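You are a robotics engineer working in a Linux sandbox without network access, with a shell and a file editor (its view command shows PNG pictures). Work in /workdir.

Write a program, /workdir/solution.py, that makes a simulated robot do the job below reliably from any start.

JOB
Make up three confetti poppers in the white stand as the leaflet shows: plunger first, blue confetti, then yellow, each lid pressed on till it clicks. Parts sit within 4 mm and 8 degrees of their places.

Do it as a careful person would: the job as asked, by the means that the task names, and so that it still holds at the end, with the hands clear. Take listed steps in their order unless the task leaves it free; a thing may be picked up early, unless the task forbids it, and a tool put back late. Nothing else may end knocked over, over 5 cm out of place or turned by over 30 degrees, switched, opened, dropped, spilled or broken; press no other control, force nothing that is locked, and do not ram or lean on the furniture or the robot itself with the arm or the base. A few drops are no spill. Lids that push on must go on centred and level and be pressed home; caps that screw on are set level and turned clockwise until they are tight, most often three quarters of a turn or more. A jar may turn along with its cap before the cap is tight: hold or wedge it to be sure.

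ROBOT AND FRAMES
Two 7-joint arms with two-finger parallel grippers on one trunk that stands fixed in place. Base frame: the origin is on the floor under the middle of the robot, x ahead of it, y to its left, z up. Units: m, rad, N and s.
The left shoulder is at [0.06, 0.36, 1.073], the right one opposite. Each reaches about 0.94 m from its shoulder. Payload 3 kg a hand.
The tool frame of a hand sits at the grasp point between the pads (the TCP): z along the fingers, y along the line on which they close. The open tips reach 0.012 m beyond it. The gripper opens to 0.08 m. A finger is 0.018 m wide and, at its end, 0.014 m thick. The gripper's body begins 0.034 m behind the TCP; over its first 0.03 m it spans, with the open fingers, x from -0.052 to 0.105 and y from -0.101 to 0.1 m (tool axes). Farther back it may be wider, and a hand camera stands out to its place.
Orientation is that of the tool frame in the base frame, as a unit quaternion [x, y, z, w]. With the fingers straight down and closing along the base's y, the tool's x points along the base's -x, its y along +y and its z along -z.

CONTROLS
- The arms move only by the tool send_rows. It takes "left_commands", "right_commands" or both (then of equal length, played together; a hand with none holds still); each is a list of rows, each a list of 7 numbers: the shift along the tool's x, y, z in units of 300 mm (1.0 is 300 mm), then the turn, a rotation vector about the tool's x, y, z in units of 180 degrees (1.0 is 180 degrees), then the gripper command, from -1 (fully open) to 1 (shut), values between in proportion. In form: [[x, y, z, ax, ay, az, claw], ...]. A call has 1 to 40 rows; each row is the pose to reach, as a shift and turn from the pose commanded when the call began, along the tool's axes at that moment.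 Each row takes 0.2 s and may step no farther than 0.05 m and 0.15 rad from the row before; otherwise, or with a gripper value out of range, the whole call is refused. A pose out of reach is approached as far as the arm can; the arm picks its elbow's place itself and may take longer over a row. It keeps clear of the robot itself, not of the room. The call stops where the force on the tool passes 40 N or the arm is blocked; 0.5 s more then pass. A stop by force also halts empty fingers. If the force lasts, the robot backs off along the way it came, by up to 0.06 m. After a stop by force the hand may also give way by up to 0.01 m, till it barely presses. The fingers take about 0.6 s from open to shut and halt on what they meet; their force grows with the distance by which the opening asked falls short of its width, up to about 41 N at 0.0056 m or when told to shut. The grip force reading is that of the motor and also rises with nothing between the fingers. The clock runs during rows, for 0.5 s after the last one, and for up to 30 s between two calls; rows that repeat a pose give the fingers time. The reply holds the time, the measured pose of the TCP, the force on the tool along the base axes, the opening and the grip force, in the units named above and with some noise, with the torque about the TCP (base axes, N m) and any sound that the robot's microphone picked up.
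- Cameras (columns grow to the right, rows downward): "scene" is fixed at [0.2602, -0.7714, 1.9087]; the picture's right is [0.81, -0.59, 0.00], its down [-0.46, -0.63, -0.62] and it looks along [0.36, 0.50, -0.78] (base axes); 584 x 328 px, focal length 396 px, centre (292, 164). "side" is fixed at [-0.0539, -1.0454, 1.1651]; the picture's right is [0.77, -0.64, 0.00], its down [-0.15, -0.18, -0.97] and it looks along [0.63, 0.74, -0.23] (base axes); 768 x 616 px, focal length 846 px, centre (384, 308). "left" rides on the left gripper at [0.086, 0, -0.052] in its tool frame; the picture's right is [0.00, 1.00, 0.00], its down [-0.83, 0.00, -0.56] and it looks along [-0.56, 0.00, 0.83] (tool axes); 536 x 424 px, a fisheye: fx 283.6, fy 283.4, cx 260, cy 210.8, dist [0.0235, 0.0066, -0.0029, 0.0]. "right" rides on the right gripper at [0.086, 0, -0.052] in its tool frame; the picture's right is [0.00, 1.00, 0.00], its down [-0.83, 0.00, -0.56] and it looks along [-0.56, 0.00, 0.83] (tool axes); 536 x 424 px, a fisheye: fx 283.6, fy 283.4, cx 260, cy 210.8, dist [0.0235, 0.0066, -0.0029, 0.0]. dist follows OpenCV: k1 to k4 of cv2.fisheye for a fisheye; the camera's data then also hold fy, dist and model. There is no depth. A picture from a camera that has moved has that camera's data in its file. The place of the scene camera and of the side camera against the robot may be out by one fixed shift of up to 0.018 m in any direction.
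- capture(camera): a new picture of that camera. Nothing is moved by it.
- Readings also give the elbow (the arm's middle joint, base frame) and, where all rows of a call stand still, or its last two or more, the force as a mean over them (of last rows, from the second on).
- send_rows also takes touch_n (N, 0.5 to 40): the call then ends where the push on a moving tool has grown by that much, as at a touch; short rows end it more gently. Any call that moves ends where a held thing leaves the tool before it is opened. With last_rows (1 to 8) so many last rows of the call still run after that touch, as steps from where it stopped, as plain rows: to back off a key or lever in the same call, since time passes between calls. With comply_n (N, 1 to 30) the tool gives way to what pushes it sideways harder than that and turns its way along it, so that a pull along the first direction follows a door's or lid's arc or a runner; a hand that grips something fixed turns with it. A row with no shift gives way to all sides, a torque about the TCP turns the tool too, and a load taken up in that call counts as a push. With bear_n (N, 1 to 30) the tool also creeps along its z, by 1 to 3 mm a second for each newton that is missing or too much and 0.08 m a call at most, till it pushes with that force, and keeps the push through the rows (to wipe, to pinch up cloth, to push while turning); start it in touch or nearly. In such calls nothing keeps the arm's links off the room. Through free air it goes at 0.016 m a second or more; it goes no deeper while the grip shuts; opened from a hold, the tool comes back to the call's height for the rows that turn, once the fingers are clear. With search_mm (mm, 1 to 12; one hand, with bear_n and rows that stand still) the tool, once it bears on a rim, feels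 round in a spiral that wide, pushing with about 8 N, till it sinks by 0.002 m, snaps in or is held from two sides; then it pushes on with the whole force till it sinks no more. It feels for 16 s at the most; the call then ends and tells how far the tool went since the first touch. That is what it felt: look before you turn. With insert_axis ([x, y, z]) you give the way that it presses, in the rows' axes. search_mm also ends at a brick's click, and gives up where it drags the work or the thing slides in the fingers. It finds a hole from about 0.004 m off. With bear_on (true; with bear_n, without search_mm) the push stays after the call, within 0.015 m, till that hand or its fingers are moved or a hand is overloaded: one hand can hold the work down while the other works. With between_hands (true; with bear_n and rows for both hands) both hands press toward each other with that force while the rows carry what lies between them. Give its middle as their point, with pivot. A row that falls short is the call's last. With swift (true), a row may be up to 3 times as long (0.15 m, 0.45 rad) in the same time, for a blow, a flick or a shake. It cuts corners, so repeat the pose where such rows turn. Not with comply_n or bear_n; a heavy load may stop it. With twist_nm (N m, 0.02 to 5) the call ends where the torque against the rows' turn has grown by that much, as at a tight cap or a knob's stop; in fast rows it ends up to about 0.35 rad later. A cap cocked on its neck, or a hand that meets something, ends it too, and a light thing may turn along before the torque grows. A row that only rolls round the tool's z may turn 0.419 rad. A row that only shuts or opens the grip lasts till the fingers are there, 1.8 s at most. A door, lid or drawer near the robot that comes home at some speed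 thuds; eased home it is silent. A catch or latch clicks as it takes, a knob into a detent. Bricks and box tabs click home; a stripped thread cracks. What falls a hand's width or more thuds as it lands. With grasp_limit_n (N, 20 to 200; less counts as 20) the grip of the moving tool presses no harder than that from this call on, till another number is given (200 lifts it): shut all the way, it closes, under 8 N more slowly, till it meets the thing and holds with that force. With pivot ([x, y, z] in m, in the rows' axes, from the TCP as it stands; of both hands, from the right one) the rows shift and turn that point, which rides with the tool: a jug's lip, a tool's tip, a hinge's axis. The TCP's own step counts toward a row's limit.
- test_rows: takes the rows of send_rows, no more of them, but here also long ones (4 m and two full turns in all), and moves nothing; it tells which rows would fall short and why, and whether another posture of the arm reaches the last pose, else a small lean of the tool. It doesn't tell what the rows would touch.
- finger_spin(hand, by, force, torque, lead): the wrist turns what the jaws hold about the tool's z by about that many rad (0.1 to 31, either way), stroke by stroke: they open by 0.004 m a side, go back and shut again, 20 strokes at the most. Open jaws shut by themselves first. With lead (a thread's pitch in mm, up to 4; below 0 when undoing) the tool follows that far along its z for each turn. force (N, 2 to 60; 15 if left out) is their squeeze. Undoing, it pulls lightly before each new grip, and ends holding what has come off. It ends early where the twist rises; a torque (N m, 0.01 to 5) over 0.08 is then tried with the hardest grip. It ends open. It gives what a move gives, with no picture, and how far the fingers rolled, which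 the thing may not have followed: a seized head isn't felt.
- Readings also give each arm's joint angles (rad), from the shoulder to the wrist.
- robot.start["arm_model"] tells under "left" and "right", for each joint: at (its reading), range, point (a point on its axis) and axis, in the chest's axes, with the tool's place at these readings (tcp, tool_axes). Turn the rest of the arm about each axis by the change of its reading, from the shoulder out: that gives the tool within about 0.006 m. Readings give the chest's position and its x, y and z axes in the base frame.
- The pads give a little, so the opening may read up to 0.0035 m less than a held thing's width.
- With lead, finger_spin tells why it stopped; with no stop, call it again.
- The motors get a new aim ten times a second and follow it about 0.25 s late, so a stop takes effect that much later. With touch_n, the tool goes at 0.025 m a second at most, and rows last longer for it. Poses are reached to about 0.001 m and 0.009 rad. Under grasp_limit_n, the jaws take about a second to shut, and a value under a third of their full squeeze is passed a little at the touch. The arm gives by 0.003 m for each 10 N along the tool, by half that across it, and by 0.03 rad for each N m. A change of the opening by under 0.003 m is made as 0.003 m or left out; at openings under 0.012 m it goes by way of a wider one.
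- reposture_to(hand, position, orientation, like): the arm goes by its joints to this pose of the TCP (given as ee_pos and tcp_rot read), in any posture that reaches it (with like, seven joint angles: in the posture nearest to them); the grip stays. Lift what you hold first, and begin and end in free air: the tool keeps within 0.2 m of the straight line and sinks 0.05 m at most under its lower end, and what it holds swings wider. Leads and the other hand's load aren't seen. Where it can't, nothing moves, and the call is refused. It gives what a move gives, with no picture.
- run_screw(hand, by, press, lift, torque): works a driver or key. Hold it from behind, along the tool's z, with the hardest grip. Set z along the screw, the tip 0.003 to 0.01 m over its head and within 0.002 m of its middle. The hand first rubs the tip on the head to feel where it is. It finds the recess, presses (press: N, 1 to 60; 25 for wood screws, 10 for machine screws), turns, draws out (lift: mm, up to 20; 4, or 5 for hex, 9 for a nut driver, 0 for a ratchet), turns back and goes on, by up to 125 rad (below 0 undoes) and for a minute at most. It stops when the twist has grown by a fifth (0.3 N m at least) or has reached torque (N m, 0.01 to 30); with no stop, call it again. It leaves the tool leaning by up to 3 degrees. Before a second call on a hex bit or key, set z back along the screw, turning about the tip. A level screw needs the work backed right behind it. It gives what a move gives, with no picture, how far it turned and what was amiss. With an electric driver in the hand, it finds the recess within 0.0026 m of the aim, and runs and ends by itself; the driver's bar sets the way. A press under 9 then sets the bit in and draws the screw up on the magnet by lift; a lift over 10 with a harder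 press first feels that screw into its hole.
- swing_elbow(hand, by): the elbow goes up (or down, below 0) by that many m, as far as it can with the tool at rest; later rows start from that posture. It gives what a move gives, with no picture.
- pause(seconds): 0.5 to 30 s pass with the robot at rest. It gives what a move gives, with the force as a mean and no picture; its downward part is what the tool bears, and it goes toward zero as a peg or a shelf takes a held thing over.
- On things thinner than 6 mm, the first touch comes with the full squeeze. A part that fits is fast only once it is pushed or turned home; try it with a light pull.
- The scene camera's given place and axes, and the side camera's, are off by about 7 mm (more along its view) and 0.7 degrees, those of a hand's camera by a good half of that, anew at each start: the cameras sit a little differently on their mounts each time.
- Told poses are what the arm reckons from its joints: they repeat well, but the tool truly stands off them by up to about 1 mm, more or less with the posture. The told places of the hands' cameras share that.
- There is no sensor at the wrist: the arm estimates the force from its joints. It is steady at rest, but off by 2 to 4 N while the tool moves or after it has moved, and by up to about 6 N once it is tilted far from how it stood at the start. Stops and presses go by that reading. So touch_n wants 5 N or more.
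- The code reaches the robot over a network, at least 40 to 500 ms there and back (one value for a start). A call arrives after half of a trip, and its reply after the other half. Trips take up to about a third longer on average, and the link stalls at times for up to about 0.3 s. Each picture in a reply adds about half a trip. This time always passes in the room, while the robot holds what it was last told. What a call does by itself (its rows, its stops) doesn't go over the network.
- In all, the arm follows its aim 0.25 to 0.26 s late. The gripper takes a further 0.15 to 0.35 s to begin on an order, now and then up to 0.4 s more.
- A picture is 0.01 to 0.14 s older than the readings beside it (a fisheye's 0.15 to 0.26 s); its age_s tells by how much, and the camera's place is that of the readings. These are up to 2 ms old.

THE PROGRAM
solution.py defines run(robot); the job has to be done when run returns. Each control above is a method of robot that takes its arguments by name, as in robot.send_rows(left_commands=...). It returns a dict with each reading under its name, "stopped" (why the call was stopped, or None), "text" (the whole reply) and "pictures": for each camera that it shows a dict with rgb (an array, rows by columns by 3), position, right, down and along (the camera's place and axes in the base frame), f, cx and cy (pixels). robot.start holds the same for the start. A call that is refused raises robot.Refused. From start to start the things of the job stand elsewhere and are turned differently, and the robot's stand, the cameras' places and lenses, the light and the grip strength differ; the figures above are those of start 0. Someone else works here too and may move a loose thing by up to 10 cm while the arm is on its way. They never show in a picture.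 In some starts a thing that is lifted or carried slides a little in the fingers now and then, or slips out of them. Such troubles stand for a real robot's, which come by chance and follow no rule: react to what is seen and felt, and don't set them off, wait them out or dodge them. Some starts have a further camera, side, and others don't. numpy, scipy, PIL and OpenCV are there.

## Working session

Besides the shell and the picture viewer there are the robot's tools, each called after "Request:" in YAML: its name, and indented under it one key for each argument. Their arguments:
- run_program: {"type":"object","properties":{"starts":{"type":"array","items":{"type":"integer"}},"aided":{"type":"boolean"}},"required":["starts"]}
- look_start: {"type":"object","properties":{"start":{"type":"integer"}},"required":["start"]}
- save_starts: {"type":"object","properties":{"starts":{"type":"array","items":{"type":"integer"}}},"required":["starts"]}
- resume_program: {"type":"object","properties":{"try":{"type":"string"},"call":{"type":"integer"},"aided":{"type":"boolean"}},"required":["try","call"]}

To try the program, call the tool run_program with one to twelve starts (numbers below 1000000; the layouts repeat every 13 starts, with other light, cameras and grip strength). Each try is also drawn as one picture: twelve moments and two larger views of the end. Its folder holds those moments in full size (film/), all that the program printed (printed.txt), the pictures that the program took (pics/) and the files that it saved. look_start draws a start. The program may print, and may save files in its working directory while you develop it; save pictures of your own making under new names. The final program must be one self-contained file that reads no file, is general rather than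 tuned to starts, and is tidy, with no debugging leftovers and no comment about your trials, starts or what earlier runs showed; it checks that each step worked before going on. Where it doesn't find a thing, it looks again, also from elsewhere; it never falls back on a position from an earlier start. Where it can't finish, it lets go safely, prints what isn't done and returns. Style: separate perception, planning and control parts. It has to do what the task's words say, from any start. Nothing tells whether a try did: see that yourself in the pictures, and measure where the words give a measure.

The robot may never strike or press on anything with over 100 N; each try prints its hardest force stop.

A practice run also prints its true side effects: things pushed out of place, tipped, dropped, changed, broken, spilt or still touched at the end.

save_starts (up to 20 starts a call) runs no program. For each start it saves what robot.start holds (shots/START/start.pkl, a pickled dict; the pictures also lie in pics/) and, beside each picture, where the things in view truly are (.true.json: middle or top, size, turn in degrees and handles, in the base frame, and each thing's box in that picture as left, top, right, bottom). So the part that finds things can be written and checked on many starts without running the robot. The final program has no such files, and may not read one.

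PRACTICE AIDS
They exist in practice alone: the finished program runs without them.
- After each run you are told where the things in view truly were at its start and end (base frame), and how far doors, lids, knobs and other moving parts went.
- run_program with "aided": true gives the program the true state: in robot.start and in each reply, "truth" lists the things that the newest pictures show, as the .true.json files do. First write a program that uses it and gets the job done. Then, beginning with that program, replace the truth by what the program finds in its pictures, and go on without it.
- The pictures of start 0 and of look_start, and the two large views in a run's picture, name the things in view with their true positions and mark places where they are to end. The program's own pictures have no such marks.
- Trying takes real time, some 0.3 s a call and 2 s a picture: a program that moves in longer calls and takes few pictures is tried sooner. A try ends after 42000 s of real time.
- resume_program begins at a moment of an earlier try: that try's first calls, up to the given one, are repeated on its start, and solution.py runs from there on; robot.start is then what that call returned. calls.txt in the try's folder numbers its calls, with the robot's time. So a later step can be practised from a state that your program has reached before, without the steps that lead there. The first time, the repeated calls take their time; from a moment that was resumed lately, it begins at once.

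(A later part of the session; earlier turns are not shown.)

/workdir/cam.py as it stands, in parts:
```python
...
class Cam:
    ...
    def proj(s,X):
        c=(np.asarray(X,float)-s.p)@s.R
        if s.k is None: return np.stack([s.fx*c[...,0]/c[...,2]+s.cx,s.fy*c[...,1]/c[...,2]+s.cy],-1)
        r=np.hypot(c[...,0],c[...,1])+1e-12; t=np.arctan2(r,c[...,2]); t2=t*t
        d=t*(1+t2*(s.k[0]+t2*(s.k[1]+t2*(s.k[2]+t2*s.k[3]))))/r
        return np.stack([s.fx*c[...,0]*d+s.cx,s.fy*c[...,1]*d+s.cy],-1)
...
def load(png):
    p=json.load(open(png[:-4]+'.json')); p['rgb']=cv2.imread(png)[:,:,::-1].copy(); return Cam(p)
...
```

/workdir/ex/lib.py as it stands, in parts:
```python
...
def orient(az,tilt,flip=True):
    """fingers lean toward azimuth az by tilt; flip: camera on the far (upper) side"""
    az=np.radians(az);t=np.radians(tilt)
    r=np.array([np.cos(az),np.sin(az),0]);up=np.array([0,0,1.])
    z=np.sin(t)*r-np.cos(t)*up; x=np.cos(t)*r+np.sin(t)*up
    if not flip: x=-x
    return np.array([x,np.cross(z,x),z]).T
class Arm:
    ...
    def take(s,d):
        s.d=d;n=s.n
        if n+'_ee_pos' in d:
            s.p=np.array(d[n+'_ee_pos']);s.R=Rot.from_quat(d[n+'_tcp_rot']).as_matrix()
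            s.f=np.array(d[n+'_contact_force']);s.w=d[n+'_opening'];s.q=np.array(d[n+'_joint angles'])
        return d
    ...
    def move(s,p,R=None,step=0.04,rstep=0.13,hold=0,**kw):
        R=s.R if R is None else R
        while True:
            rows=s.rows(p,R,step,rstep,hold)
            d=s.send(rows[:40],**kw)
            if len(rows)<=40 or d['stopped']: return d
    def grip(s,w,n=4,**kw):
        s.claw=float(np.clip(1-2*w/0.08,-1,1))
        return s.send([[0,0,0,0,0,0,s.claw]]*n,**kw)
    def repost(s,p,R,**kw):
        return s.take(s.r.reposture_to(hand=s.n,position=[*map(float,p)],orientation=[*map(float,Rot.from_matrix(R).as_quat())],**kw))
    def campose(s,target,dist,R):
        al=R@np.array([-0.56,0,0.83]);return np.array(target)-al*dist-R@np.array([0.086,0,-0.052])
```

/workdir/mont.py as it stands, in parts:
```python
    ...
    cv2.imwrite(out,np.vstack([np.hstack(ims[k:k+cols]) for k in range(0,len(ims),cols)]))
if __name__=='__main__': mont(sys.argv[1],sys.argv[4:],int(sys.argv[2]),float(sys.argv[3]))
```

View /workdir/v/a.png

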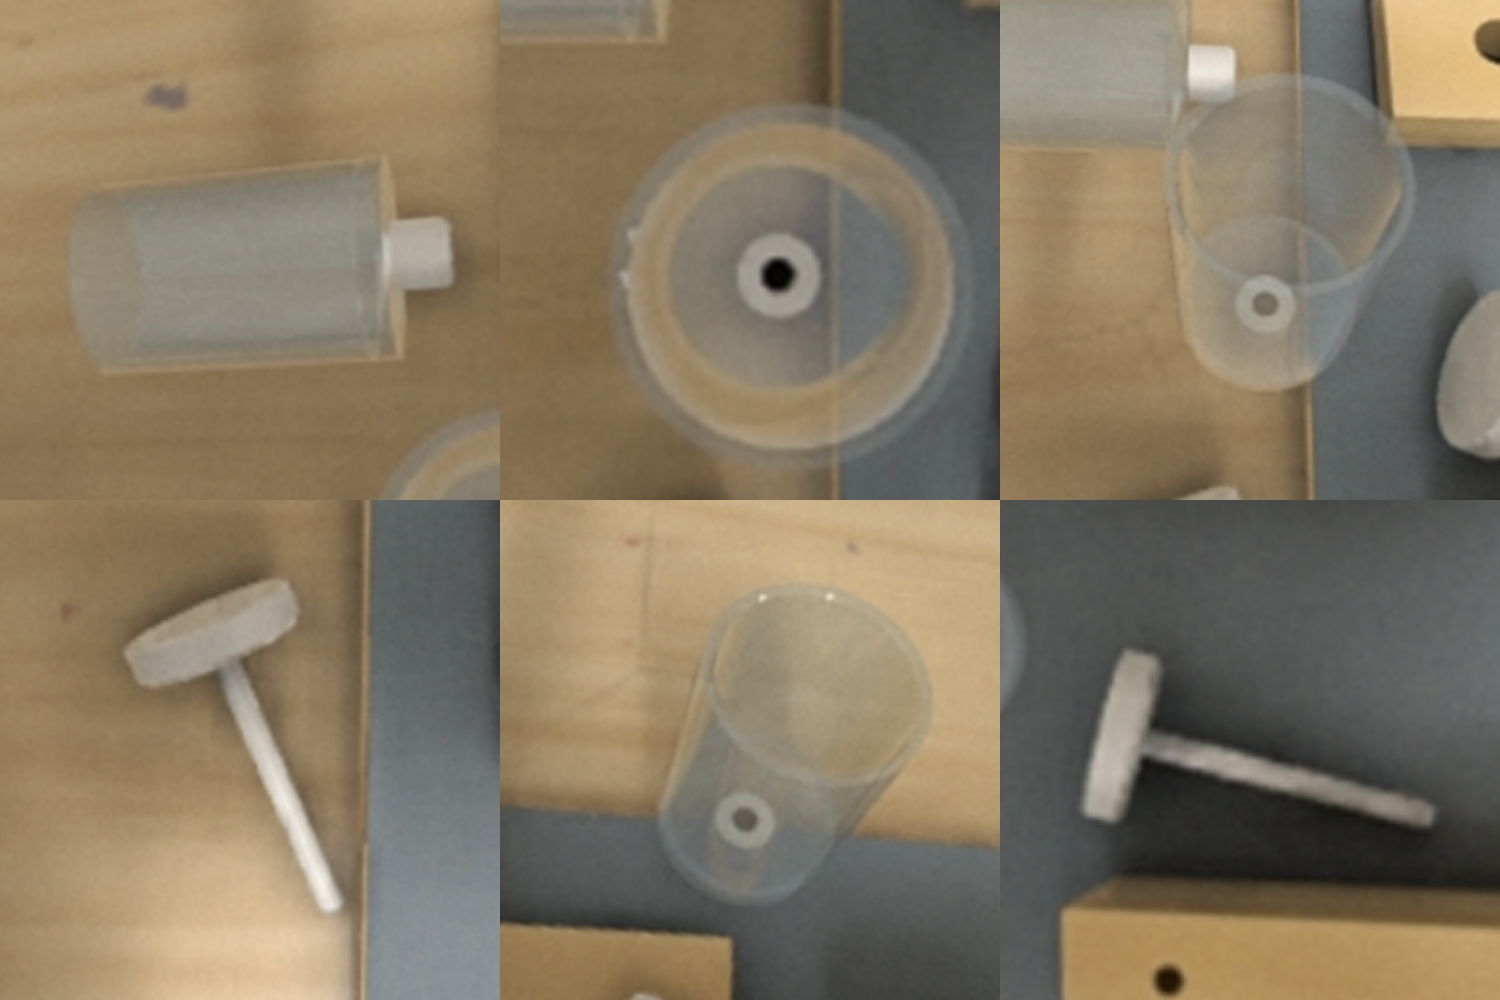

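```bash
cd /workdir; cat > ex/kin.py <<'E'
SIDE={'left':1,'right':-1}
JOINT_RANGE=np.array([[-2.862,2.862],[-1.727,1.727],[-2.862,2.862],[0.5,3.036],[-2.862,2.862],[-0.575,3.124],[-3.647,2.076]])
def _rot(a,axis):
    a=np.asarray(a,float);c,s=np.cos(a),np.sin(a);R=np.zeros(a.shape+(3,3));i,j=(axis+1)%3,(axis+2)%3
    R[...,axis,axis]=1;R[...,i,i]=c;R[...,j,j]=c;R[...,i,j]=-s;R[...,j,i]=s
    return R
def fk(q,name):
    q=np.asarray(q,float);m=-SIDE[name];S=np.array([0.06,0.36*SIDE[name],1.073])
    R=_rot(m*q[...,0],2)@_rot(q[...,1],1)@_rot(m*q[...,2],2);E=S+R@[0.0825,0,0.316]
    R=R@_rot(q[...,3],1);W=E+R@[-0.0825,0,0.384]
    R=R@_rot(m*q[...,4],2)@_rot(q[...,5],1)
    return W+R@[-0.088,0,0.207],R@_rot(m*q[...,6],2),E,W
def ik(p,R,name,step=0.02):
    m=-SIDE[name];S=np.array([0.06,0.36*SIDE[name],1.073])
    q7=np.arange(*JOINT_RANGE[6],step);R6=R@_rot(-m*q7,2);v=p-R6@[-0.088,0,0.207]-S
    d2=(v*v).sum(1);a,b=np.hypot(0.0825,0.316),np.hypot(0.0825,0.384)
    c=(d2-a*a-b*b)/(2*a*b);ok=abs(c)<1;q7,R6,v,c=q7[ok],R6[ok],v[ok],c[ok]
    q4=np.arccos(c)+np.arctan2(0.0825,0.316)+np.arctan2(0.0825,0.384)
    v4=_rot(-q4,1)@[0.0825,0,0.316]+[-0.0825,0,0.384];v6=np.einsum('nji,nj->ni',R6,v)
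    c=v4[:,2]/np.hypot(v6[:,0],v6[:,2]);ok=abs(c)<1;out=[]
    for sg in (1,-1):
        q6=np.arctan2(-v6[ok,0],v6[ok,2])+sg*np.arccos(c[ok]);v5=np.einsum('nij,nj->ni',_rot(q6,1),v6[ok])
        s=np.sign(v4[ok,0]);q5=-np.arctan2(s*v5[:,1],s*v5[:,0])
        R3=R6[ok]@_rot(-q6,1)@_rot(-q5,2)@_rot(-q4[ok],1)
        for t in (1,-1):
            q2=t*np.arccos(np.clip(R3[:,2,2],-1,1));q1=np.arctan2(t*R3[:,1,2],t*R3[:,0,2]);q3=np.arctan2(t*R3[:,2,1],-t*R3[:,2,0])
            out.append(np.stack([m*q1,q2,m*q3,q4[ok],m*q5,(q6+2)%(2*np.pi)-2,q7[ok]],1))
    q=np.concatenate(out)
    return q[((q>JOINT_RANGE[:,0])&(q<JOINT_RANGE[:,1])).all(1)]
def best(p,R,name,extra=None):
    q=ik(np.array(p,float),R,name)
    if not len(q): return None
    E=fk(q,name)[2];mg=np.minimum(q-JOINT_RANGE[:,0],JOINT_RANGE[:,1]-q)
    c=-E[:,2]*5+(np.maximum(0,0.3-mg)**2).sum(1)*20+0.05*(q[:,0]**2+q[:,2]**2)
    if extra: c=c+extra(q)
    return q[np.argmin(c)]
E
cat ex/lib.py ex/kin.py > /tmp/t.py; cat >> /tmp/t.py <<'E'
for n in SIDE:
  for p,az,tl,fl in [((0.81,-0.115,0.9),-25,45,False),((0.81,0.2,0.9),-10,45,False),((0.81,-0.115,0.9),0,77,True),((0.81,0.2,0.87),0,90,True),((0.81,0.2,0.87),0,90,False),((0.65,0.2,0.77),0,35,True)]:
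    t=time.time();R=orient(az,tl,fl);q=ik(np.array(p),R,n)
    if len(q):
        P,RR,E,W=fk(q,n);b=best(p,R,n);print(n,p,tl,fl,len(q),abs(P-p).max()<1e-9,abs(RR-R).max()<1e-9,b,fk(b,n)[2],round(time.time()-t,4))
E
python3 /tmp/t.py
```

```text
left (0.81, -0.115, 0.9) 45 False 98 True True [ 0.5641  1.1057 -0.0272  1.0719 -0.3399  0.1941  0.433 ] [0.3311 0.1911 1.141 ] 0.0019
left (0.81, 0.2, 0.9) 45 False 282 True True [ 0.2718  0.7316 -0.074   1.8069 -0.0287 -0.1801  0.093 ] [0.324  0.2928 1.2532] 0.0017
left (0.81, -0.115, 0.9) 77 True 117 True True [ 0.5441  1.1387  0.1516  1.0053 -2.0565  0.7186 -0.967 ] [0.3283 0.1831 1.1313] 0.0011
left (0.81, 0.2, 0.87) 90 True 128 True True [ 0.8718  0.9832 -0.6835  1.7198 -2.621   0.8338  0.233 ] [0.2919 0.1651 1.195 ] 0.0014
left (0.81, 0.2, 0.87) 90 False 128 True True [ 0.8736  0.9845 -0.6857  1.7196 -2.6203  0.8329 -2.907 ] [0.2917 0.1647 1.1947] 0.0013
left (0.65, 0.2, 0.77) 35 True 474 True True [ 0.0897  0.6891  0.0961  1.9406 -2.1481  0.172  -0.887 ] [0.3225 0.3284 1.2647] 0.0018
right (0.81, -0.115, 0.9) 45 False 156 True True [ 0.3459  0.7869  0.0248  1.479  -1.1692  0.5997  1.713 ] [ 0.3246 -0.2625  1.2377] 0.0011
right (0.81, -0.115, 0.9) 77 True 315 True True [ 0.2938  0.7637  0.0727  1.6168 -2.5595  0.6706 -0.447 ] [ 0.3243 -0.2738  1.2443] 0.0016
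right (0.65, 0.2, 0.77) 35 True 101 True True [ 0.7767  1.1418  0.0258  1.1568 -0.9035  0.5725 -1.647 ] [ 0.2879 -0.133   1.1295] 0.001
```

```bash
cd /workdir; cat >> ex/lib.py <<'E'
    def go(s,p,R,q=None):
        if q is None: q=best(p,R,s.n,lambda q:0.05*((q-s.q)**2).sum(1))
        d=s.repost(p,R,like=[*map(float,q)]);return q
E
cat > ex/e2.py <<'E'
def run(robot):
    L=Arm(robot,'left');Rr=Arm(robot,'right')
    log=[]
    def shot(a,tag=''):
        d=robot.capture(camera=a.n);log.append(dict(tag=tag,arm=a.n,pic=d['pictures'][a.n],L=(L.p,L.R,L.w,L.q),R=(Rr.p,Rr.R,Rr.w,Rr.q)))
    def go(a,p,R):
        t0=a.d['clock'];q=a.go(p,R);q1=a.q;e=a.p-p;t1=a.d['clock'];a.take(robot.pause(seconds=0.5));print(a.n[0],round(t1-t0,1),np.round(abs(q-q1).max(),3),np.round(abs(q1-a.q).max(),3),np.round(e*1e3,1),np.round((a.p-p)*1e3,1))
    go(Rr,[0.55,-0.17,1.05],orient(90,60,False))
    for az in (0,90,180):
        go(L,[0.55,0.08,1.0],orient(az,0));shot(Rr,'hand')
    L.grip(0.04);shot(Rr,'hand');L.grip(0.0);shot(Rr,'hand');shot(L,'closed');L.grip(0.04);shot(L,'40');L.grip(0.08)
    go(Rr,[0.45,-0.35,1.1],orient(0,0,False))
    for tgt,dist,az,tl,fl in [((0.76,0.1,0.75),0.30,-20,20,True),((0.78,0.05,0.8),0.25,-20,10,False),((0.81,-0.03,0.8),0.2,-25,35,False),((0.81,-0.03,0.82),0.18,-25,50,True),((0.81,0.03,0.8),0.2,-90,10,False),((0.76,0.26,0.76),0.2,0,0,False),((0.76,0.26,0.76),0.22,0,30,True),((0.76,0.26,0.76),0.24,90,0,False),((0.76,0.26,0.76),0.24,-90,10,False),((0.76,0.42,0.76),0.2,30,0,False)]:
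        R=orient(az,tl,fl);p=L.campose(tgt,dist,R);p[2]=max(p[2],0.88)
        go(L,p,R);shot(L,'geo')
    # elbow drift under rows
    for p,az,tl,fl in [((0.8,-0.115,0.96),-25,45,False),((0.8,0.2,0.96),-10,45,False),((0.8,0.2,0.96),0,90,True),((0.8,-0.115,0.96),0,77,True),((0.7,0.2,0.9),0,35,True)]:
        go(L,np.array(p),orient(az,tl,fl));q=L.q;print(q,L.f)
        for k in (-1,1):
            tg=L.p+[0,0,0.05*k];R=L.R;L.move(tg,step=0.005,hold=2);print('  ',L.q-q,np.round((L.p-tg)*1e3,1),np.round(Rot.from_matrix(R.T@L.R).as_rotvec()*1e3,1),L.f)
    go(L,[0.45,0.35,1.1],orient(0,0,False))
    for tgt,dist,az,tl,fl in [((0.76,-0.2,0.75),0.30,20,20,True),((0.78,-0.1,0.8),0.25,20,10,False),((0.81,-0.03,0.82),0.18,25,50,True),((0.81,-0.1,0.8),0.2,80,10,False),((0.76,-0.3,0.76),0.22,0,0,False),((0.7,-0.4,0.76),0.3,-20,0,False)]:
        R=orient(az,tl,fl);p=Rr.campose(tgt,dist,R);p[2]=max(p[2],0.88)
        go(Rr,p,R);shot(Rr,'geo')
    pickle.dump(log,open('e2.pkl','wb'))
E
cat ex/lib.py ex/kin.py ex/e2.py > solution.py
```

```text
(no output)
```

Request:
run_program:
  starts: [0]

```text
start 0: the program ran to its end; ended at 171 s after 91 calls; force stops 0; side effects: none; picture: runs/004_start0/film.png
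truly, at the start (base frame, m): popper tube middle [0.832, 0.462, 0.763], turned -180.0 degrees; popper plunger middle [0.673, 0.422, 0.752], turned 111.0 degrees; blue confetti stack middle [0.85, -0.23, 0.762], turned -90.0 degrees; yellow confetti stack middle [0.85, -0.315, 0.762], turned -90.0 degrees; popper tube middle [0.765, 0.411, 0.781], turned 74.0 degrees; popper plunger middle [0.734, 0.323, 0.761], turned 162.0 degrees; blue confetti stack middle [0.725, -0.442, 0.762], turned -131.0 degrees; yellow confetti stack middle [0.765, -0.23, 0.762], turned -90.0 degrees; popper tube middle [0.905, 0.131, 0.79], turned -55.0 degrees; popper plunger middle [0.815, 0.175, 0.769], turned 83.0 degrees; blue confetti stack middle [0.81, -0.467, 0.76], turned 46.0 degrees; yellow confetti stack middle [0.885, -0.426, 0.762], turned 154.0 degrees; popper lid middle [0.675, -0.23, 0.755], turned -90.0 degrees; popper lid middle [0.675, -0.315, 0.755], turned -90.0 degrees; popper lid middle [0.593, -0.445, 0.753], turned -129.0 degrees; popper kit board middle [0.75, -0.03, 0.764], turned -90.0 degrees
truly, at the end (base frame, m): popper tube middle [0.832, 0.462, 0.763], turned -180.0 degrees; popper plunger middle [0.673, 0.422, 0.752], turned 111.0 degrees; blue confetti stack middle [0.85, -0.23, 0.762], turned -90.0 degrees; yellow confetti stack middle [0.85, -0.315, 0.762], turned -90.0 degrees; popper tube middle [0.765, 0.411, 0.781], turned 74.0 degrees; popper plunger middle [0.734, 0.323, 0.761], turned 162.0 degrees; blue confetti stack middle [0.725, -0.442, 0.762], turned -131.0 degrees; yellow confetti stack middle [0.765, -0.23, 0.762], turned -90.0 degrees; popper tube middle [0.905, 0.131, 0.79], turned -55.0 degrees; popper plunger middle [0.815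, 0.175, 0.769], turned 83.0 degrees; blue confetti stack middle [0.81, -0.467, 0.76], turned 46.0 degrees; yellow confetti stack middle [0.885, -0.426, 0.762], turned 154.0 degrees; popper lid middle [0.675, -0.23, 0.755], turned -90.0 degrees; popper lid middle [0.675, -0.315, 0.755], turned -90.0 degrees; popper lid middle [0.593, -0.445, 0.753], turned -129.0 degrees; popper stand middle [0.8, -0.03, 0.79], turned -90.0 degrees
.002 [-0.3 -0.2  0.1] [-0.2  0.   0. ]
l 10.4 0.014 0.002 [ 0.  -0.5  0.3] [-0.1 -0.6  0.2]
l 5.0 0.011 0.001 [-0.2  0.4 -0.1] [0.  0.6 0.1]
l 1.9 0.016 0.002 [-0.3 -0.1 -0.5] [-0.2  0.1 -0.2]
l 3.5 0.015 0.005 [ 0.   0.1 -0.5] [-0.1  0.6 -0.2]
l 3.4 0.029 0.002 [-0.4  0.1 -0.3] [-0.1  0.2 -0.1]
l 2.8 0.024 0.002 [-0.6  0.2  0. ] [-0.2  0.1  0.2]
l 4.2 0.031 0.002 [-0.4 -0.2 -0. ] [-0.5 -0.1  0.2]
l 6.4 0.021 0.0 [ 0.1 -0.1 -0.1] [ 0.1 -0.2  0. ]
l 5.5 0.015 0.002 [-0.5 -0.2 -0.1] [-0.5 -0.2 -0.1]
l 3.8 0.009 0.002 [-0.3 -0.4  0. ] [-0.3 -0.4  0. ]
l 1.9 0.005 0.004 [-0.5 -0.1 -0.3] [-0.4  0.1 -0.4]
[ 0.586  0.955 -0.042  1.192 -0.286  0.225  0.396] [-2.5 -0.6 -1.1]
   [ 0.013  0.09  -0.026 -0.031 -0.002 -0.059  0.025] [-0.1  0.   0.5] [0. 0. 0.] [-1.8 -0.5  0.2]
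   [ 0.    -0.002 -0.002  0.     0.005  0.    -0.003] [0.5 0.4 0.4] [0. 0. 0.] [-2.3 -0.8  0.6]
l 1.9 0.023 0.003 [ 0.5 -0.1  0.5] [ 0.5 -0.3  0.4]
[ 0.258  0.586 -0.091  1.866 -0.278 -0.096  0.314] [-2.9 -0.8 -2.6]
   [ 0.037  0.105 -0.045 -0.019  0.018 -0.086  0.011] [-0.3  0.3 -0.3] [0. 0. 0.] [-1.7 -1.4 -1.3]
   [ 0.     0.     0.     0.002  0.007  0.    -0.007] [0.1 0.  0.2] [0. 0. 0.] [-1.2 -2.3 -0.7]
l 4.0 0.038 0.002 [-0.1  0.4 -0.6] [ 0.   0.4 -0.3]
[ 0.913  0.757 -0.728  1.824 -2.705  0.757  0.171] [-1.7 -3.3  0.7]
   [-0.033  0.098  0.049 -0.023  0.033  0.067  0.024] [-0.2 -0.2  0. ] [2.8 0.  0. ] [-2.3 -4.6  0.3]
   [ 0.005  0.002 -0.005  0.     0.001 -0.001  0.005] [0.5 0.1 0.3] [0. 0. 0.] [-2.6 -3.6  0.6]
l 2.4 0.026 0.004 [ 0.1  0.1 -0.5] [ 0.1  0.2 -0.5]
[ 0.614  0.983  0.031  1.129 -1.946  0.672 -0.977] [-5.1 -3.2 -1.5]
   [ 0.014  0.094 -0.019 -0.052 -0.038  0.012  0.066] [-0.2 -0.4  0.3] [0. 0. 0.] [-3.3 -3.2 -0.8]
   [ 0.009 -0.002 -0.015  0.     0.009 -0.005  0.003] [ 0.   0.2 -0. ] [0. 0. 0.] [-3.1 -1.9 -1.2]
l 2.2 0.016 0.002 [-0.2 -0.1 -0.1] [-0.1 -0.1  0. ]
[ 0.049  0.471  0.105  2.028 -1.288  0.127 -1.768] [-1.6 -1.3  0.7]
   [ 0.078  0.115 -0.096 -0.082 -0.236 -0.045  0.257] [0.6 0.3 0.2] [0. 0. 0.] [-2.1 -2.5 -0.3]
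   [ 0.002  0.    -0.002  0.002  0.003 -0.001  0.   ] [-0.5 -0.2  0.1] [-2.5 -1.9  1.3] [-2.7 -1.1 -1.7]
l 3.2 0.009 0.002 [ 0.1 -0.1  0. ] [ 0.1 -0.2 -0.1]
r 113.1 0.046 0.002 [ 0.2  0.1 -0.6] [ 0.2 -0.1 -0.3]
r 5.3 0.014 0.002 [-0.5  0.3  0. ] [-0.4  0.3  0. ]
r 3.9 0.016 0.002 [-0.1 -0.4  0.3] [-0.1  0.   0.5]
r 4.2 0.026 0.002 [ 0.2 -0.2 -0.4] [ 0.1  0.1 -0.4]
r 2.8 0.008 0.002 [-0.2 -0.4  0.5] [-0.1 -0.2  0.3]
r 2.4 0.001 0.0 [0.7 0.6 0. ] [0.6 0.7 0. ]
```

```bash
cd /workdir; python3 - <<'E'
import pickle
from cam import *
log=pickle.load(open('runs/004_start0/e2.pkl','rb'))
def ortho(e,plane,k=3000):
    c=Cam(e['pic']);p,R,w,q=e['L']
    u,v=np.meshgrid(np.arange(-0.13,0.13,1/k),np.arange(-0.2,0.03,1/k))
    X=p+u[...,None]*R[:,plane]+v[...,None]*R[:,2]
    uv=c.proj(X).astype(np.float32);im=cv2.remap(c.rgb,uv[...,0],uv[...,1],cv2.INTER_CUBIC)[:,:,::-1].copy()
    for a in np.arange(-0.12,0.13,0.02):
        for b in np.arange(-0.2,0.03,0.02): cv2.circle(im,(int((a+0.13)*k),int((b+0.2)*k)),2 if abs(a)>1e-6 and abs(b)>1e-6 else 3,(0,0,255) if abs(a)>1e-6 and abs(b)>1e-6 else (0,200,0),-1)
    return im
ims=[ortho(log[0],0),ortho(log[1],1),ortho(log[2],0),ortho(log[4],0)]
cv2.imwrite('v/a.png',np.vstack([np.hstack(ims[:2]),np.hstack(ims[2:])]))
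cv2.imwrite('v/b.png',np.hstack([log[i]['pic']['rgb'][:,:,::-1] for i in (1,5,6)]))
E
python3 - <<'E'
import json,glob
for f in glob.glob('/workdir/shots/*/pics/*true.json'):
    for t in json.load(open(f))['things']:
        if not any(k in t['name'] for k in ('popper tube','plunger','stack','lid','kit board')): print(f[15:],t['name'],t['centre'],t['size'],t['yaw'])
E
python3 -c "
import pickle
log=pickle.load(open('/workdir/runs/003_start0/e1.pkl','rb'))
print({(t['name'],tuple(t['centre']),tuple(t['size']),t['yaw']) for d in log for t in d['truth'] if not any(k in t['name'] for k in ('popper tube','plunger','stack','lid','kit board'))})"
```

```text
{('popper stand', (0.8, -0.03, 0.79), (0.27, 0.1, 0.082), -90.0), ('confetti tube', (0.97, -0.624, 0.845), (0.044, 0.042, 0.15), -95.0), ('leaflet', (1.047, -0.217, 0.873), (0.42, 0.193, 0.265), -91.0)}
```

View /workdir/v/a.png

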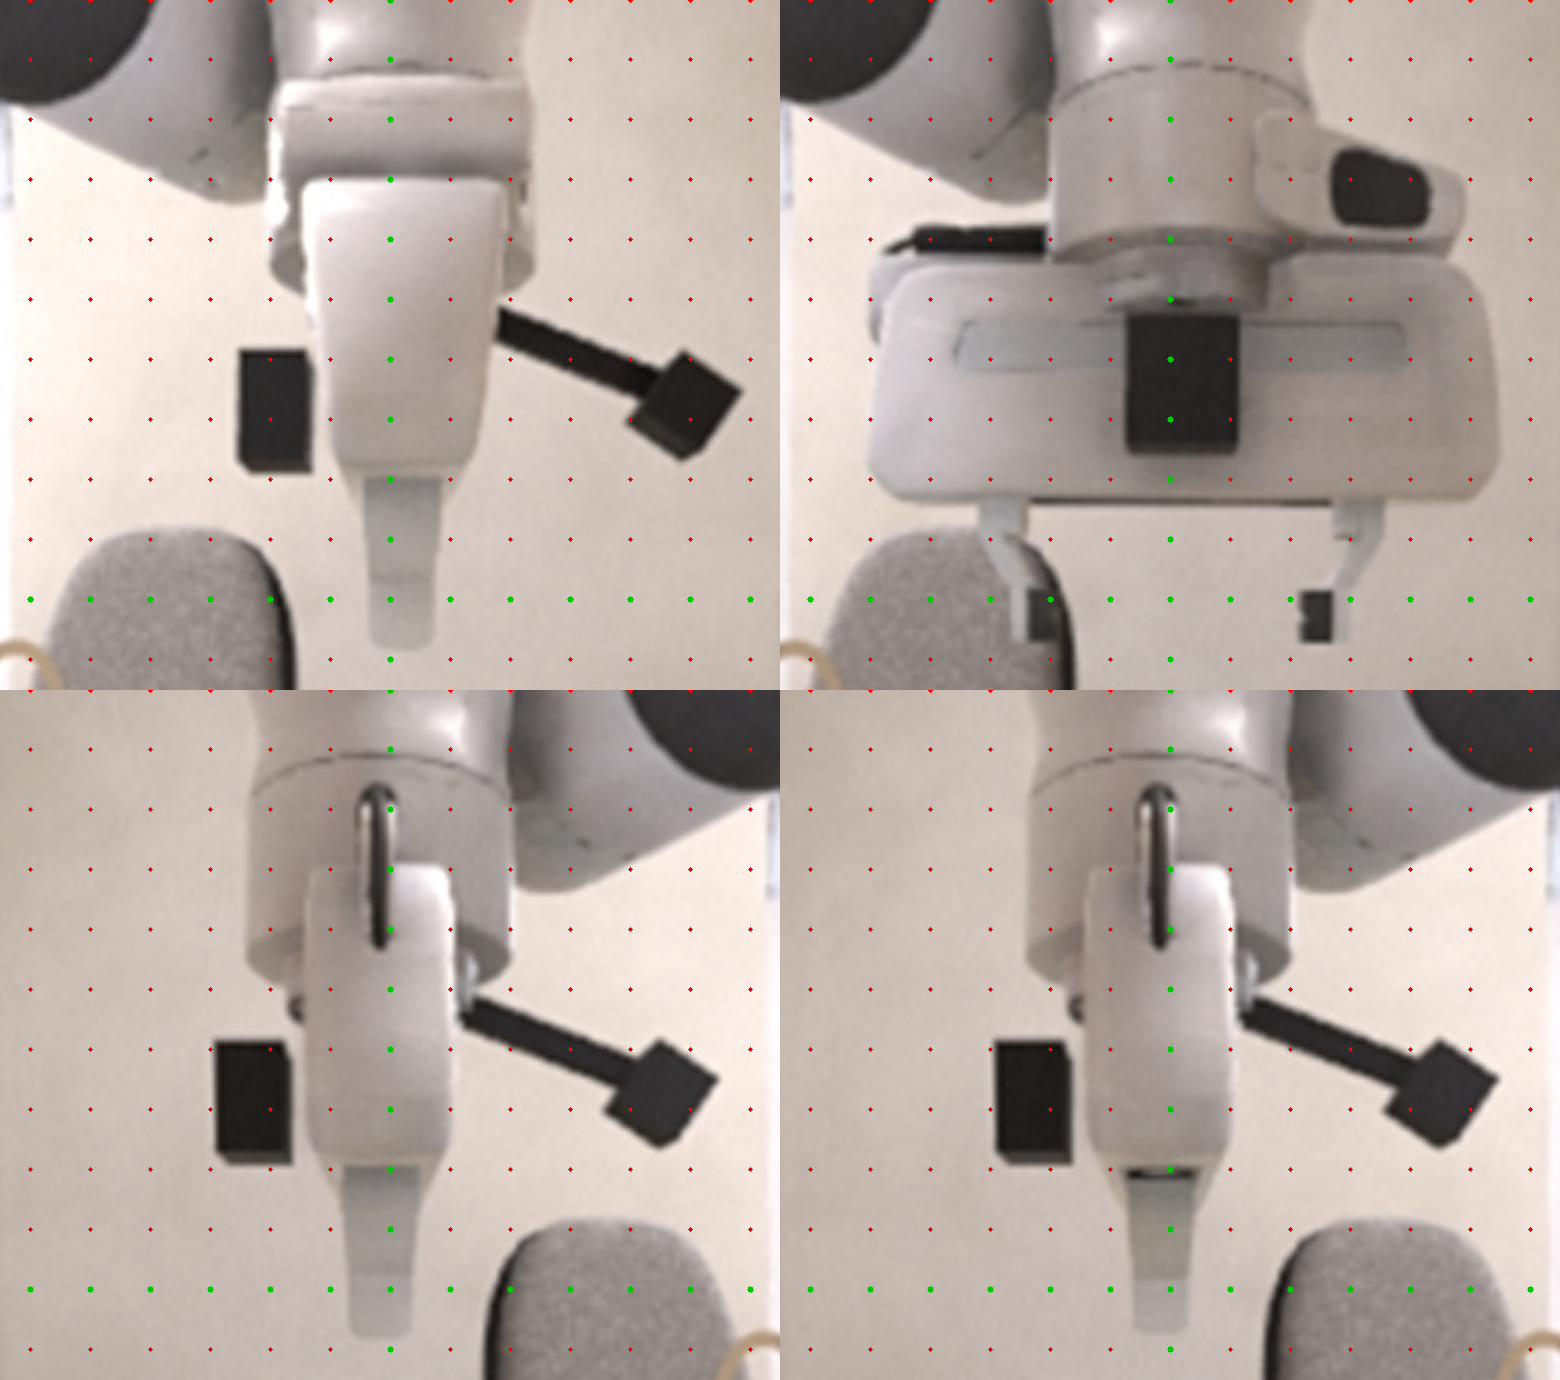

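View /workdir/v/b.png

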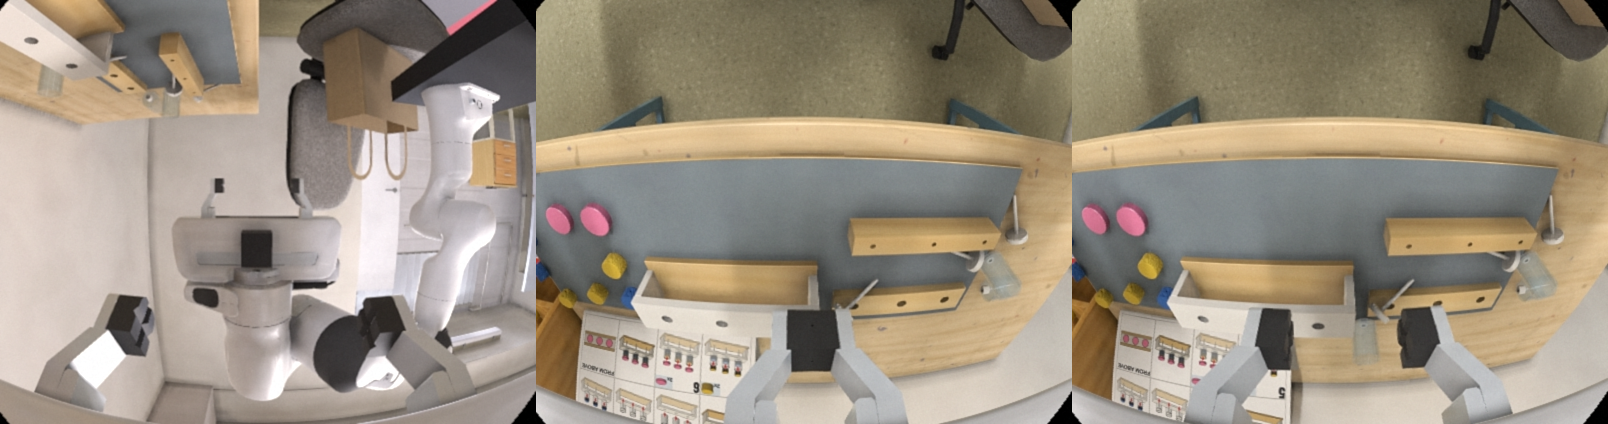

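```bash
cd /workdir
mkdir -p src; cat > src/10_geometry.py <<'E'
# ---------------------------------------------------------------- geometry

UP = np.array([0.0, 0.0, 1.0])


def unit(v):
    v = np.asarray(v, float)
    return v / (np.linalg.norm(v, axis=-1, keepdims=True) + 1e-12)


def turn(angle, axis):
    """Rotation matrices about the coordinate axis 0, 1 or 2."""
    angle = np.asarray(angle, float)
    i, j = (axis + 1) % 3, (axis + 2) % 3
    rot = np.zeros(angle.shape + (3, 3))
    rot[..., axis, axis] = 1.0
    rot[..., i, i] = rot[..., j, j] = np.cos(angle)
    rot[..., j, i] = np.sin(angle)
    rot[..., i, j] = -rot[..., j, i]
    return rot


def from_rotvec(vector):
    return cv2.Rodrigues(np.asarray(vector, float))[0]


def to_rotvec(rot):
    return Rotation.from_matrix(rot).as_rotvec()


def angle_between(a, b):
    return float(np.arccos(np.clip(unit(a) @ unit(b), -1.0, 1.0)))


def heading(azimuth):
    return np.array([np.cos(azimuth), np.sin(azimuth), 0.0])


def frame_along(axis):
    """A rotation whose z is the axis and whose x is level."""
    z = unit(axis)
    x = np.array([-z[1], z[0], 0.0]) if abs(z[2]) < 0.9999 else np.array([z[2], 0.0, -z[0]])
    x = unit(x)
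    return np.array([x, np.cross(z, x), z]).T


class Pose:
    """A rigid transform: position p and rotation matrix R."""

    def __init__(self, p=(0.0, 0.0, 0.0), R=None):
        self.p = np.array(p, float)
        self.R = np.eye(3) if R is None else np.array(R, float)

    def __matmul__(self, other):
        return Pose(self.apply(other.p), self.R @ other.R)

    @property
    def axis(self):
        return self.R[:, 2]

    def apply(self, points):
        return np.asarray(points, float) @ self.R.T + self.p

    def local(self, points):
        return (np.asarray(points, float) - self.p) @ self.R

    def inverse(self):
        return Pose(-self.p @ self.R, self.R.T)

    def shifted(self, by):
        return Pose(self.p + by, self.R)

    def nudged(self, step):
        """Moved by a shift and a rotation vector, both in its own axes."""
        return self @ Pose(step[:3], from_rotvec(step[3:]))


class Solid:
    """A box, or with round=True a cylinder about its z, given by its half sizes."""

    def __init__(self, pose, half, round=False):
        self.pose, self.half, self.round = pose, np.array(half, float), round
        self.radius = float(np.linalg.norm(self.half[1:] if round else self.half))

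    def moved(self, pose):
        return Solid(pose @ self.pose, self.half, self.round)

    def distance(self, points):
        """Signed distance of the points from the surface."""
        q = self.pose.local(points)
        if self.round:
            q = np.stack([np.hypot(q[..., 0], q[..., 1]), q[..., 2]], -1)
        d = np.abs(q) - (self.half[1:] if self.round else self.half)
        return np.linalg.norm(np.maximum(d, 0.0), axis=-1) + np.minimum(d.max(-1), 0.0)

    def hides(self, eye, points, inset=0.0003):
        """Whether the solid, less an inset, lies between the eye and each point."""
        origin = self.pose.local(eye)
        ray = self.pose.local(points) - origin
        ray[np.abs(ray) < 1e-12] = 1e-12
        half = self.half - inset
        a, b = (-half - origin) / ray, (half - origin) / ray
        enter, leave = np.minimum(a, b).max(-1), np.maximum(a, b).min(-1)
        if self.round:
            flat = (ray[..., :2] ** 2).sum(-1)
            middle = -(ray[..., :2] @ origin[:2]) / flat
            square = middle ** 2 - (origin[:2] @ origin[:2] - half[0] ** 2) / flat
            span = np.sqrt(np.maximum(square, 0.0))
            enter, leave = np.maximum(enter, middle - span), np.minimum(leave, middle + span)
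        return np.maximum(enter, 0.0) < np.minimum(leave, 1.0)


def box(x, y, z):
    """A box from its three ranges."""
    ranges = np.array([x, y, z], float)
    return Solid(Pose(ranges.mean(1)), np.abs(np.diff(ranges)[:, 0]) / 2)


def cylinder(radius, z):
    return Solid(Pose([0.0, 0.0, np.mean(z)]), [radius, radius, abs(z[1] - z[0]) / 2], round=True)


def line_outline(start, end, count):
    """Points along a line, each with its tangent: an array of count x 2 x 3."""
    start, end = np.array(start, float), np.array(end, float)
    share = (np.arange(count)[:, None] + 1.0) / (count + 1)
    return np.stack([start + share * (end - start), np.tile(unit(end - start), (count, 1))], 1)


def circle_outline(centre, radius, count):
    angle = (np.arange(count) + 0.5) * 2 * np.pi / count
    out = np.stack([np.cos(angle), np.sin(angle), 0 * angle], 1)
    return np.stack([centre + radius * out, out[:, [1, 0, 2]] * [-1, 1, 0]], 1)


def flank_outline(eye, radius, z, count):
    """The two sides of a cylinder about the z axis, as the eye sees them."""
    away = np.hypot(eye[0], eye[1])
    if away < 1.05 * radius:
        return np.zeros((0, 2, 3))
    sides = np.arctan2(eye[1], eye[0]) + np.arccos(radius / away) * np.array([-1, 1])
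    return np.concatenate([line_outline(radius * heading(a) + z[0] * UP, radius * heading(a) + z[1] * UP, count)
                           for a in sides])


def rectangle_outline(x, y, z, spacing):
    corners = np.array([[x[0], y[0], z], [x[1], y[0], z], [x[1], y[1], z], [x[0], y[1], z]])
    return np.concatenate([line_outline(a, b, max(4, int(np.linalg.norm(b - a) / spacing)))
                           for a, b in zip(corners, np.roll(corners, -1, 0))])
E
cat > /tmp/head.py <<'E'
import cv2
import numpy as np
from scipy import ndimage
from scipy.spatial.transform import Rotation
E
cat > dims0.py <<'E'
# offline: joint fit of camera mounts and kit dimensions
exec(open('/tmp/head.py').read()); exec(open('src/10_geometry.py').read())
import pickle,glob,sys
from cam import Cam
np.set_printoptions(precision=4,suppress=True,linewidth=200)
pics=[(e['arm'],e['pic']) for e in pickle.load(open('runs/004_start0/e2.pkl','rb')) if e['tag']=='geo']
for k,d in enumerate(pickle.load(open('runs/003_start0/e1.pkl','rb'))):
    for n,p in d['pictures'].items():
        if n in('left','right') and k not in (11,12): pics.append((n,p))
P=dict(sx=.8,sy=-.03,syaw=0,sz=.831,sw=.03,sl=.13,sh=.009,ss=.085,bz=.759,bw=.05,bl=.135,
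 x=.75,y=-.03,yaw=0,z=.749,w=.16,l=.43, px=-.06,py=.285,pz=.789,pw=.015,pl=.11,ph=.004,ps=.085, tx=.095,ty=.285,tz=.7635,tw=.025,tl=.115,th=.009,ts=.085,f=0,cx=0,cy=0)
for h in 'lr':
    for i in range(6): P[h+str(i)]=0
free_int=len(sys.argv)>1
def model(P):
    S=Pose([P['sx'],P['sy'],0],turn(P['syaw'],2));B=Pose([P['x'],P['y'],0],turn(P['yaw'],2));out=[]
    def add(T,o): out.append(np.stack([T.apply(o[:,0]),o[:,1]@T.R.T],1))
    def rect(T,cx,cy,w,l,z,n=(6,24)):
        c=np.array([[cx-w,cy-l,z],[cx+w,cy-l,z],[cx+w,cy+l,z],[cx-w,cy+l,z]])
        for i in range(4): add(T,line_outline(c[i],c[(i+1)%4],n[i%2]))
    rect(S,0,0,P['sw'],P['sl'],P['sz']);rect(S,0,0,P['bw'],P['bl'],P['bz'])
    rect(B,0,0,P['w'],P['l'],P['z'],(16,40))
    for k in 'pt': rect(B,P[k+'x'],P[k+'y'],P[k+'w'],P[k+'l'],P[k+'z'])
    for i in(-1,0,1):
        add(S,circle_outline([0,i*P['ss'],P['sz']],P['sh'],24))
        for k in 'pt': add(B,circle_outline([P[k+'x'],P[k+'y']+i*P[k+'s'],P[k+'z']],P[k+'h'],12))
    sol=[box([-P['sw'],P['sw']],[-P['sl'],P['sl']],[P['sz']-.012,P['sz']]).moved(S)]+[box([-P['sw'],P['sw']],[s*P['sl'],s*(P['sl']-.01)],[.75,P['sz']]).moved(S) for s in(-1,1)]
    sol+=[box([P[k+'x']-P[k+'w'],P[k+'x']+P[k+'w']],[P[k+'y']-P[k+'l'],P[k+'y']+P[k+'l']],[.749,P[k+'z']]).moved(B) for k in 'pt']
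    return np.concatenate(out),sol
def camera(P,n,pic):
    c=Cam(pic);T=Pose(c.p,c.R).nudged(np.array([P[n[0]+str(i)] for i in range(6)]));c.p,c.R=T.p,T.R
    c.fx*=1+P['f'];c.fy*=1+P['f'];c.cx+=P['cx']*283;c.cy+=P['cy']*283;return c
def edges(img,uv,n,reach):
    d=np.arange(-reach-1.5,reach+1.51,0.5);t=np.stack([-n[:,1],n[:,0]],1);prof=0
    for k in(-1,0,1):
        g=(uv[:,None]+d[None,:,None]*n[:,None]+k*t[:,None]).astype(np.float32);prof=prof+cv2.remap(img,g[...,0],g[...,1],cv2.INTER_CUBIC)/3
    g=np.linalg.norm(prof[:,4:]-prof[:,:-4],axis=2);d=d[2:-2]
    pk=(g[:,1:-1]>=g[:,2:])&(g[:,1:-1]>=g[:,:-2]);s=g[:,1:-1]*pk*np.exp(-.5*(d[1:-1]/reach*1.3)**2);i=s.argmax(1)+1;r=np.arange(len(g))
    a,b,c=g[r,i-1],g[r,i],g[r,i+1]
    return d[i]+.25*(a-c)/np.minimum(a-2*b+c,-1e-6),b*(s.max(1)>0)
def solve(P,model,names,reaches,pics,thr=12):
  for reach in reaches:
    M,sol=model(P);Ms={}
    for k in names: Q=dict(P);Q[k]+=1e-5;Ms[k]=(Q,model(Q)[0])
    Js=[];rs=[];ids=[]
    for vi,(n,pic) in enumerate(pics):
        c=camera(P,n,pic);uv=c.proj(M[:,0]);ok=(uv[:,0]>10)&(uv[:,0]<526)&(uv[:,1]>10)&(uv[:,1]<375)&~((uv[:,1]>285)&(abs(abs(uv[:,0]-260)-150)<70))&(np.linalg.norm(M[:,0]-c.p,axis=1)<.42)
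        for s in sol: ok&=~s.hides(c.p,M[:,0])
        if ok.sum()<5: continue
        uv=uv[ok];t=unit(c.proj(M[ok,0]+1e-4*M[ok,1])-uv);nr=np.stack([-t[:,1],t[:,0]],1)
        off,st=edges(pic['rgb'].astype(np.float32),uv,nr,reach);g=st>thr
        J=np.stack([((camera(Q,n,pic).proj(Mq[ok,0])-uv)*nr).sum(1)/1e-5 for Q,Mq in Ms.values()],1)
        Js.append(J[g]);rs.append(off[g]);ids.append(np.full(g.sum(),vi))
    J=np.concatenate(Js);r=np.concatenate(rs);ids=np.concatenate(ids);dx=np.zeros(len(names))
    for _ in range(8):
        w=1/(1+((r-J@dx)/(reach/4))**2);dx=np.linalg.solve(J.T@(J*w[:,None])+np.eye(len(names))*1e4,J.T@(w*r))
    for k,v in zip(names,dx): P[k]+=v
  res=abs(r-J@dx);print(len(r),np.median(res),[round(float(np.median(res[ids==i])),2) for i in np.unique(ids)])
if __name__=='__main__':
    names=[k for k in P if free_int or k not in('f','cx','cy')]
    solve(P,model,names,[12,10,8,6,5,4,3,3,2,2,2],pics)
    print({k:round(float(v),5) for k,v in P.items()});pickle.dump(P,open('/tmp/P.pkl','wb'))
    M,sol=model(P);ims=[]
    for n,pic in [pics[i] for i in (2,3,4,5,8,13)]:
        c=camera(P,n,pic);im=pic['rgb'][:,:,::-1].copy()
        for u,v in c.proj(M[:,0]): cv2.circle(im,(int(u*16),int(v*16)),12,(0,0,255),-1,cv2.LINE_AA,4)
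        ims.append(im)
    cv2.imwrite('v/a.png',np.vstack([np.hstack(ims[:3]),np.hstack(ims[3:])]))
E
python3 dims0.py 1; time python3 dims0.py
```

```text
5392 0.23835888604174305 [0.29, 0.15, 0.23, 0.23, 0.27, 0.18, 0.14, 0.13, 0.12, 0.3, 0.21, 0.79, 0.73, 0.31, 0.33, 0.21, 0.22, 0.14, 0.3, 0.15, 0.24, 0.26, 0.28, 0.21, 0.59, 0.24, 1.52, 0.25, 1.0, 0.36, 1.18, 0.19]
{'sx': 0.79901, 'sy': -0.03063, 'syaw': -0.00144, 'sz': 0.83064, 'sw': 0.03213, 'sl': 0.13499, 'sh': 0.00852, 'ss': 0.08496, 'bz': 0.76002, 'bw': 0.05009, 'bl': 0.13488, 'x': 0.74869, 'y': -0.03068, 'yaw': -0.00152, 'z': 0.74816, 'w': 0.15964, 'l': 0.43007, 'px': -0.05975, 'py': 0.28528, 'pz': 0.78934, 'pw': 0.01509, 'pl': 0.11004, 'ph': 0.00322, 'ps': 0.08496, 'tx': 0.09516, 'ty': 0.28535, 'tz': 0.76495, 'tw': 0.02711, 'tl': 0.12009, 'th': 0.00838, 'ts': 0.08497, 'f': -0.00087, 'cx': 0.00067, 'cy': -0.00225, 'l0': -0.005, 'l1': -0.00368, 'l2': 0.00182, 'l3': 0.00536, 'l4': 0.00145, 'l5': 0.00018, 'r0': 0.00026, 'r1': -0.00169, 'r2': 0.00065, 'r3': -0.00404, 'r4': 0.01041, 'r5': -0.00025}
5389 0.23913070805715136 [0.26, 0.17, 0.22, 0.22, 0.26, 0.18, 0.14, 0.13, 0.12, 0.31, 0.23, 0.77, 0.81, 0.3, 0.29, 0.21, 0.23, 0.12, 0.32, 0.13, 0.25, 0.27, 0.3, 0.22, 0.57, 0.24, 1.5, 0.25, 1.05, 0.42, 1.2, 0.18]
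{'sx': 0.79898, 'sy': -0.03061, 'syaw': -0.00149, 'sz': 0.83067, 'sw': 0.03215, 'sl': 0.13502, 'sh': 0.00852, 'ss': 0.08497, 'bz': 0.76003, 'bw': 0.05009, 'bl': 0.13486, 'x': 0.7487, 'y': -0.0307, 'yaw': -0.00151, 'z': 0.74812, 'w': 0.15965, 'l': 0.43011, 'px': -0.05977, 'py': 0.28531, 'pz': 0.78937, 'pw': 0.01509, 'pl': 0.11004, 'ph': 0.00322, 'ps': 0.08496, 'tx': 0.09517, 'ty': 0.28537, 'tz': 0.76493, 'tw': 0.02711, 'tl': 0.12008, 'th': 0.00838, 'ts': 0.08495, 'f': 0.0, 'cx': 0.0, 'cy': 0.0, 'l0': -0.00507, 'l1': -0.00359, 'l2': 0.00155, 'l3': 0.00337, 'l4': 0.00102, 'l5': 0.00033, 'r0': 0.00027, 'r1': -0.00143, 'r2': 0.0003, 'r3': -0.00569, 'r4': 0.00981, 'r5': -0.00025}
real	0m3.103s
user	0m4.388s
sys	0m0.072s
```

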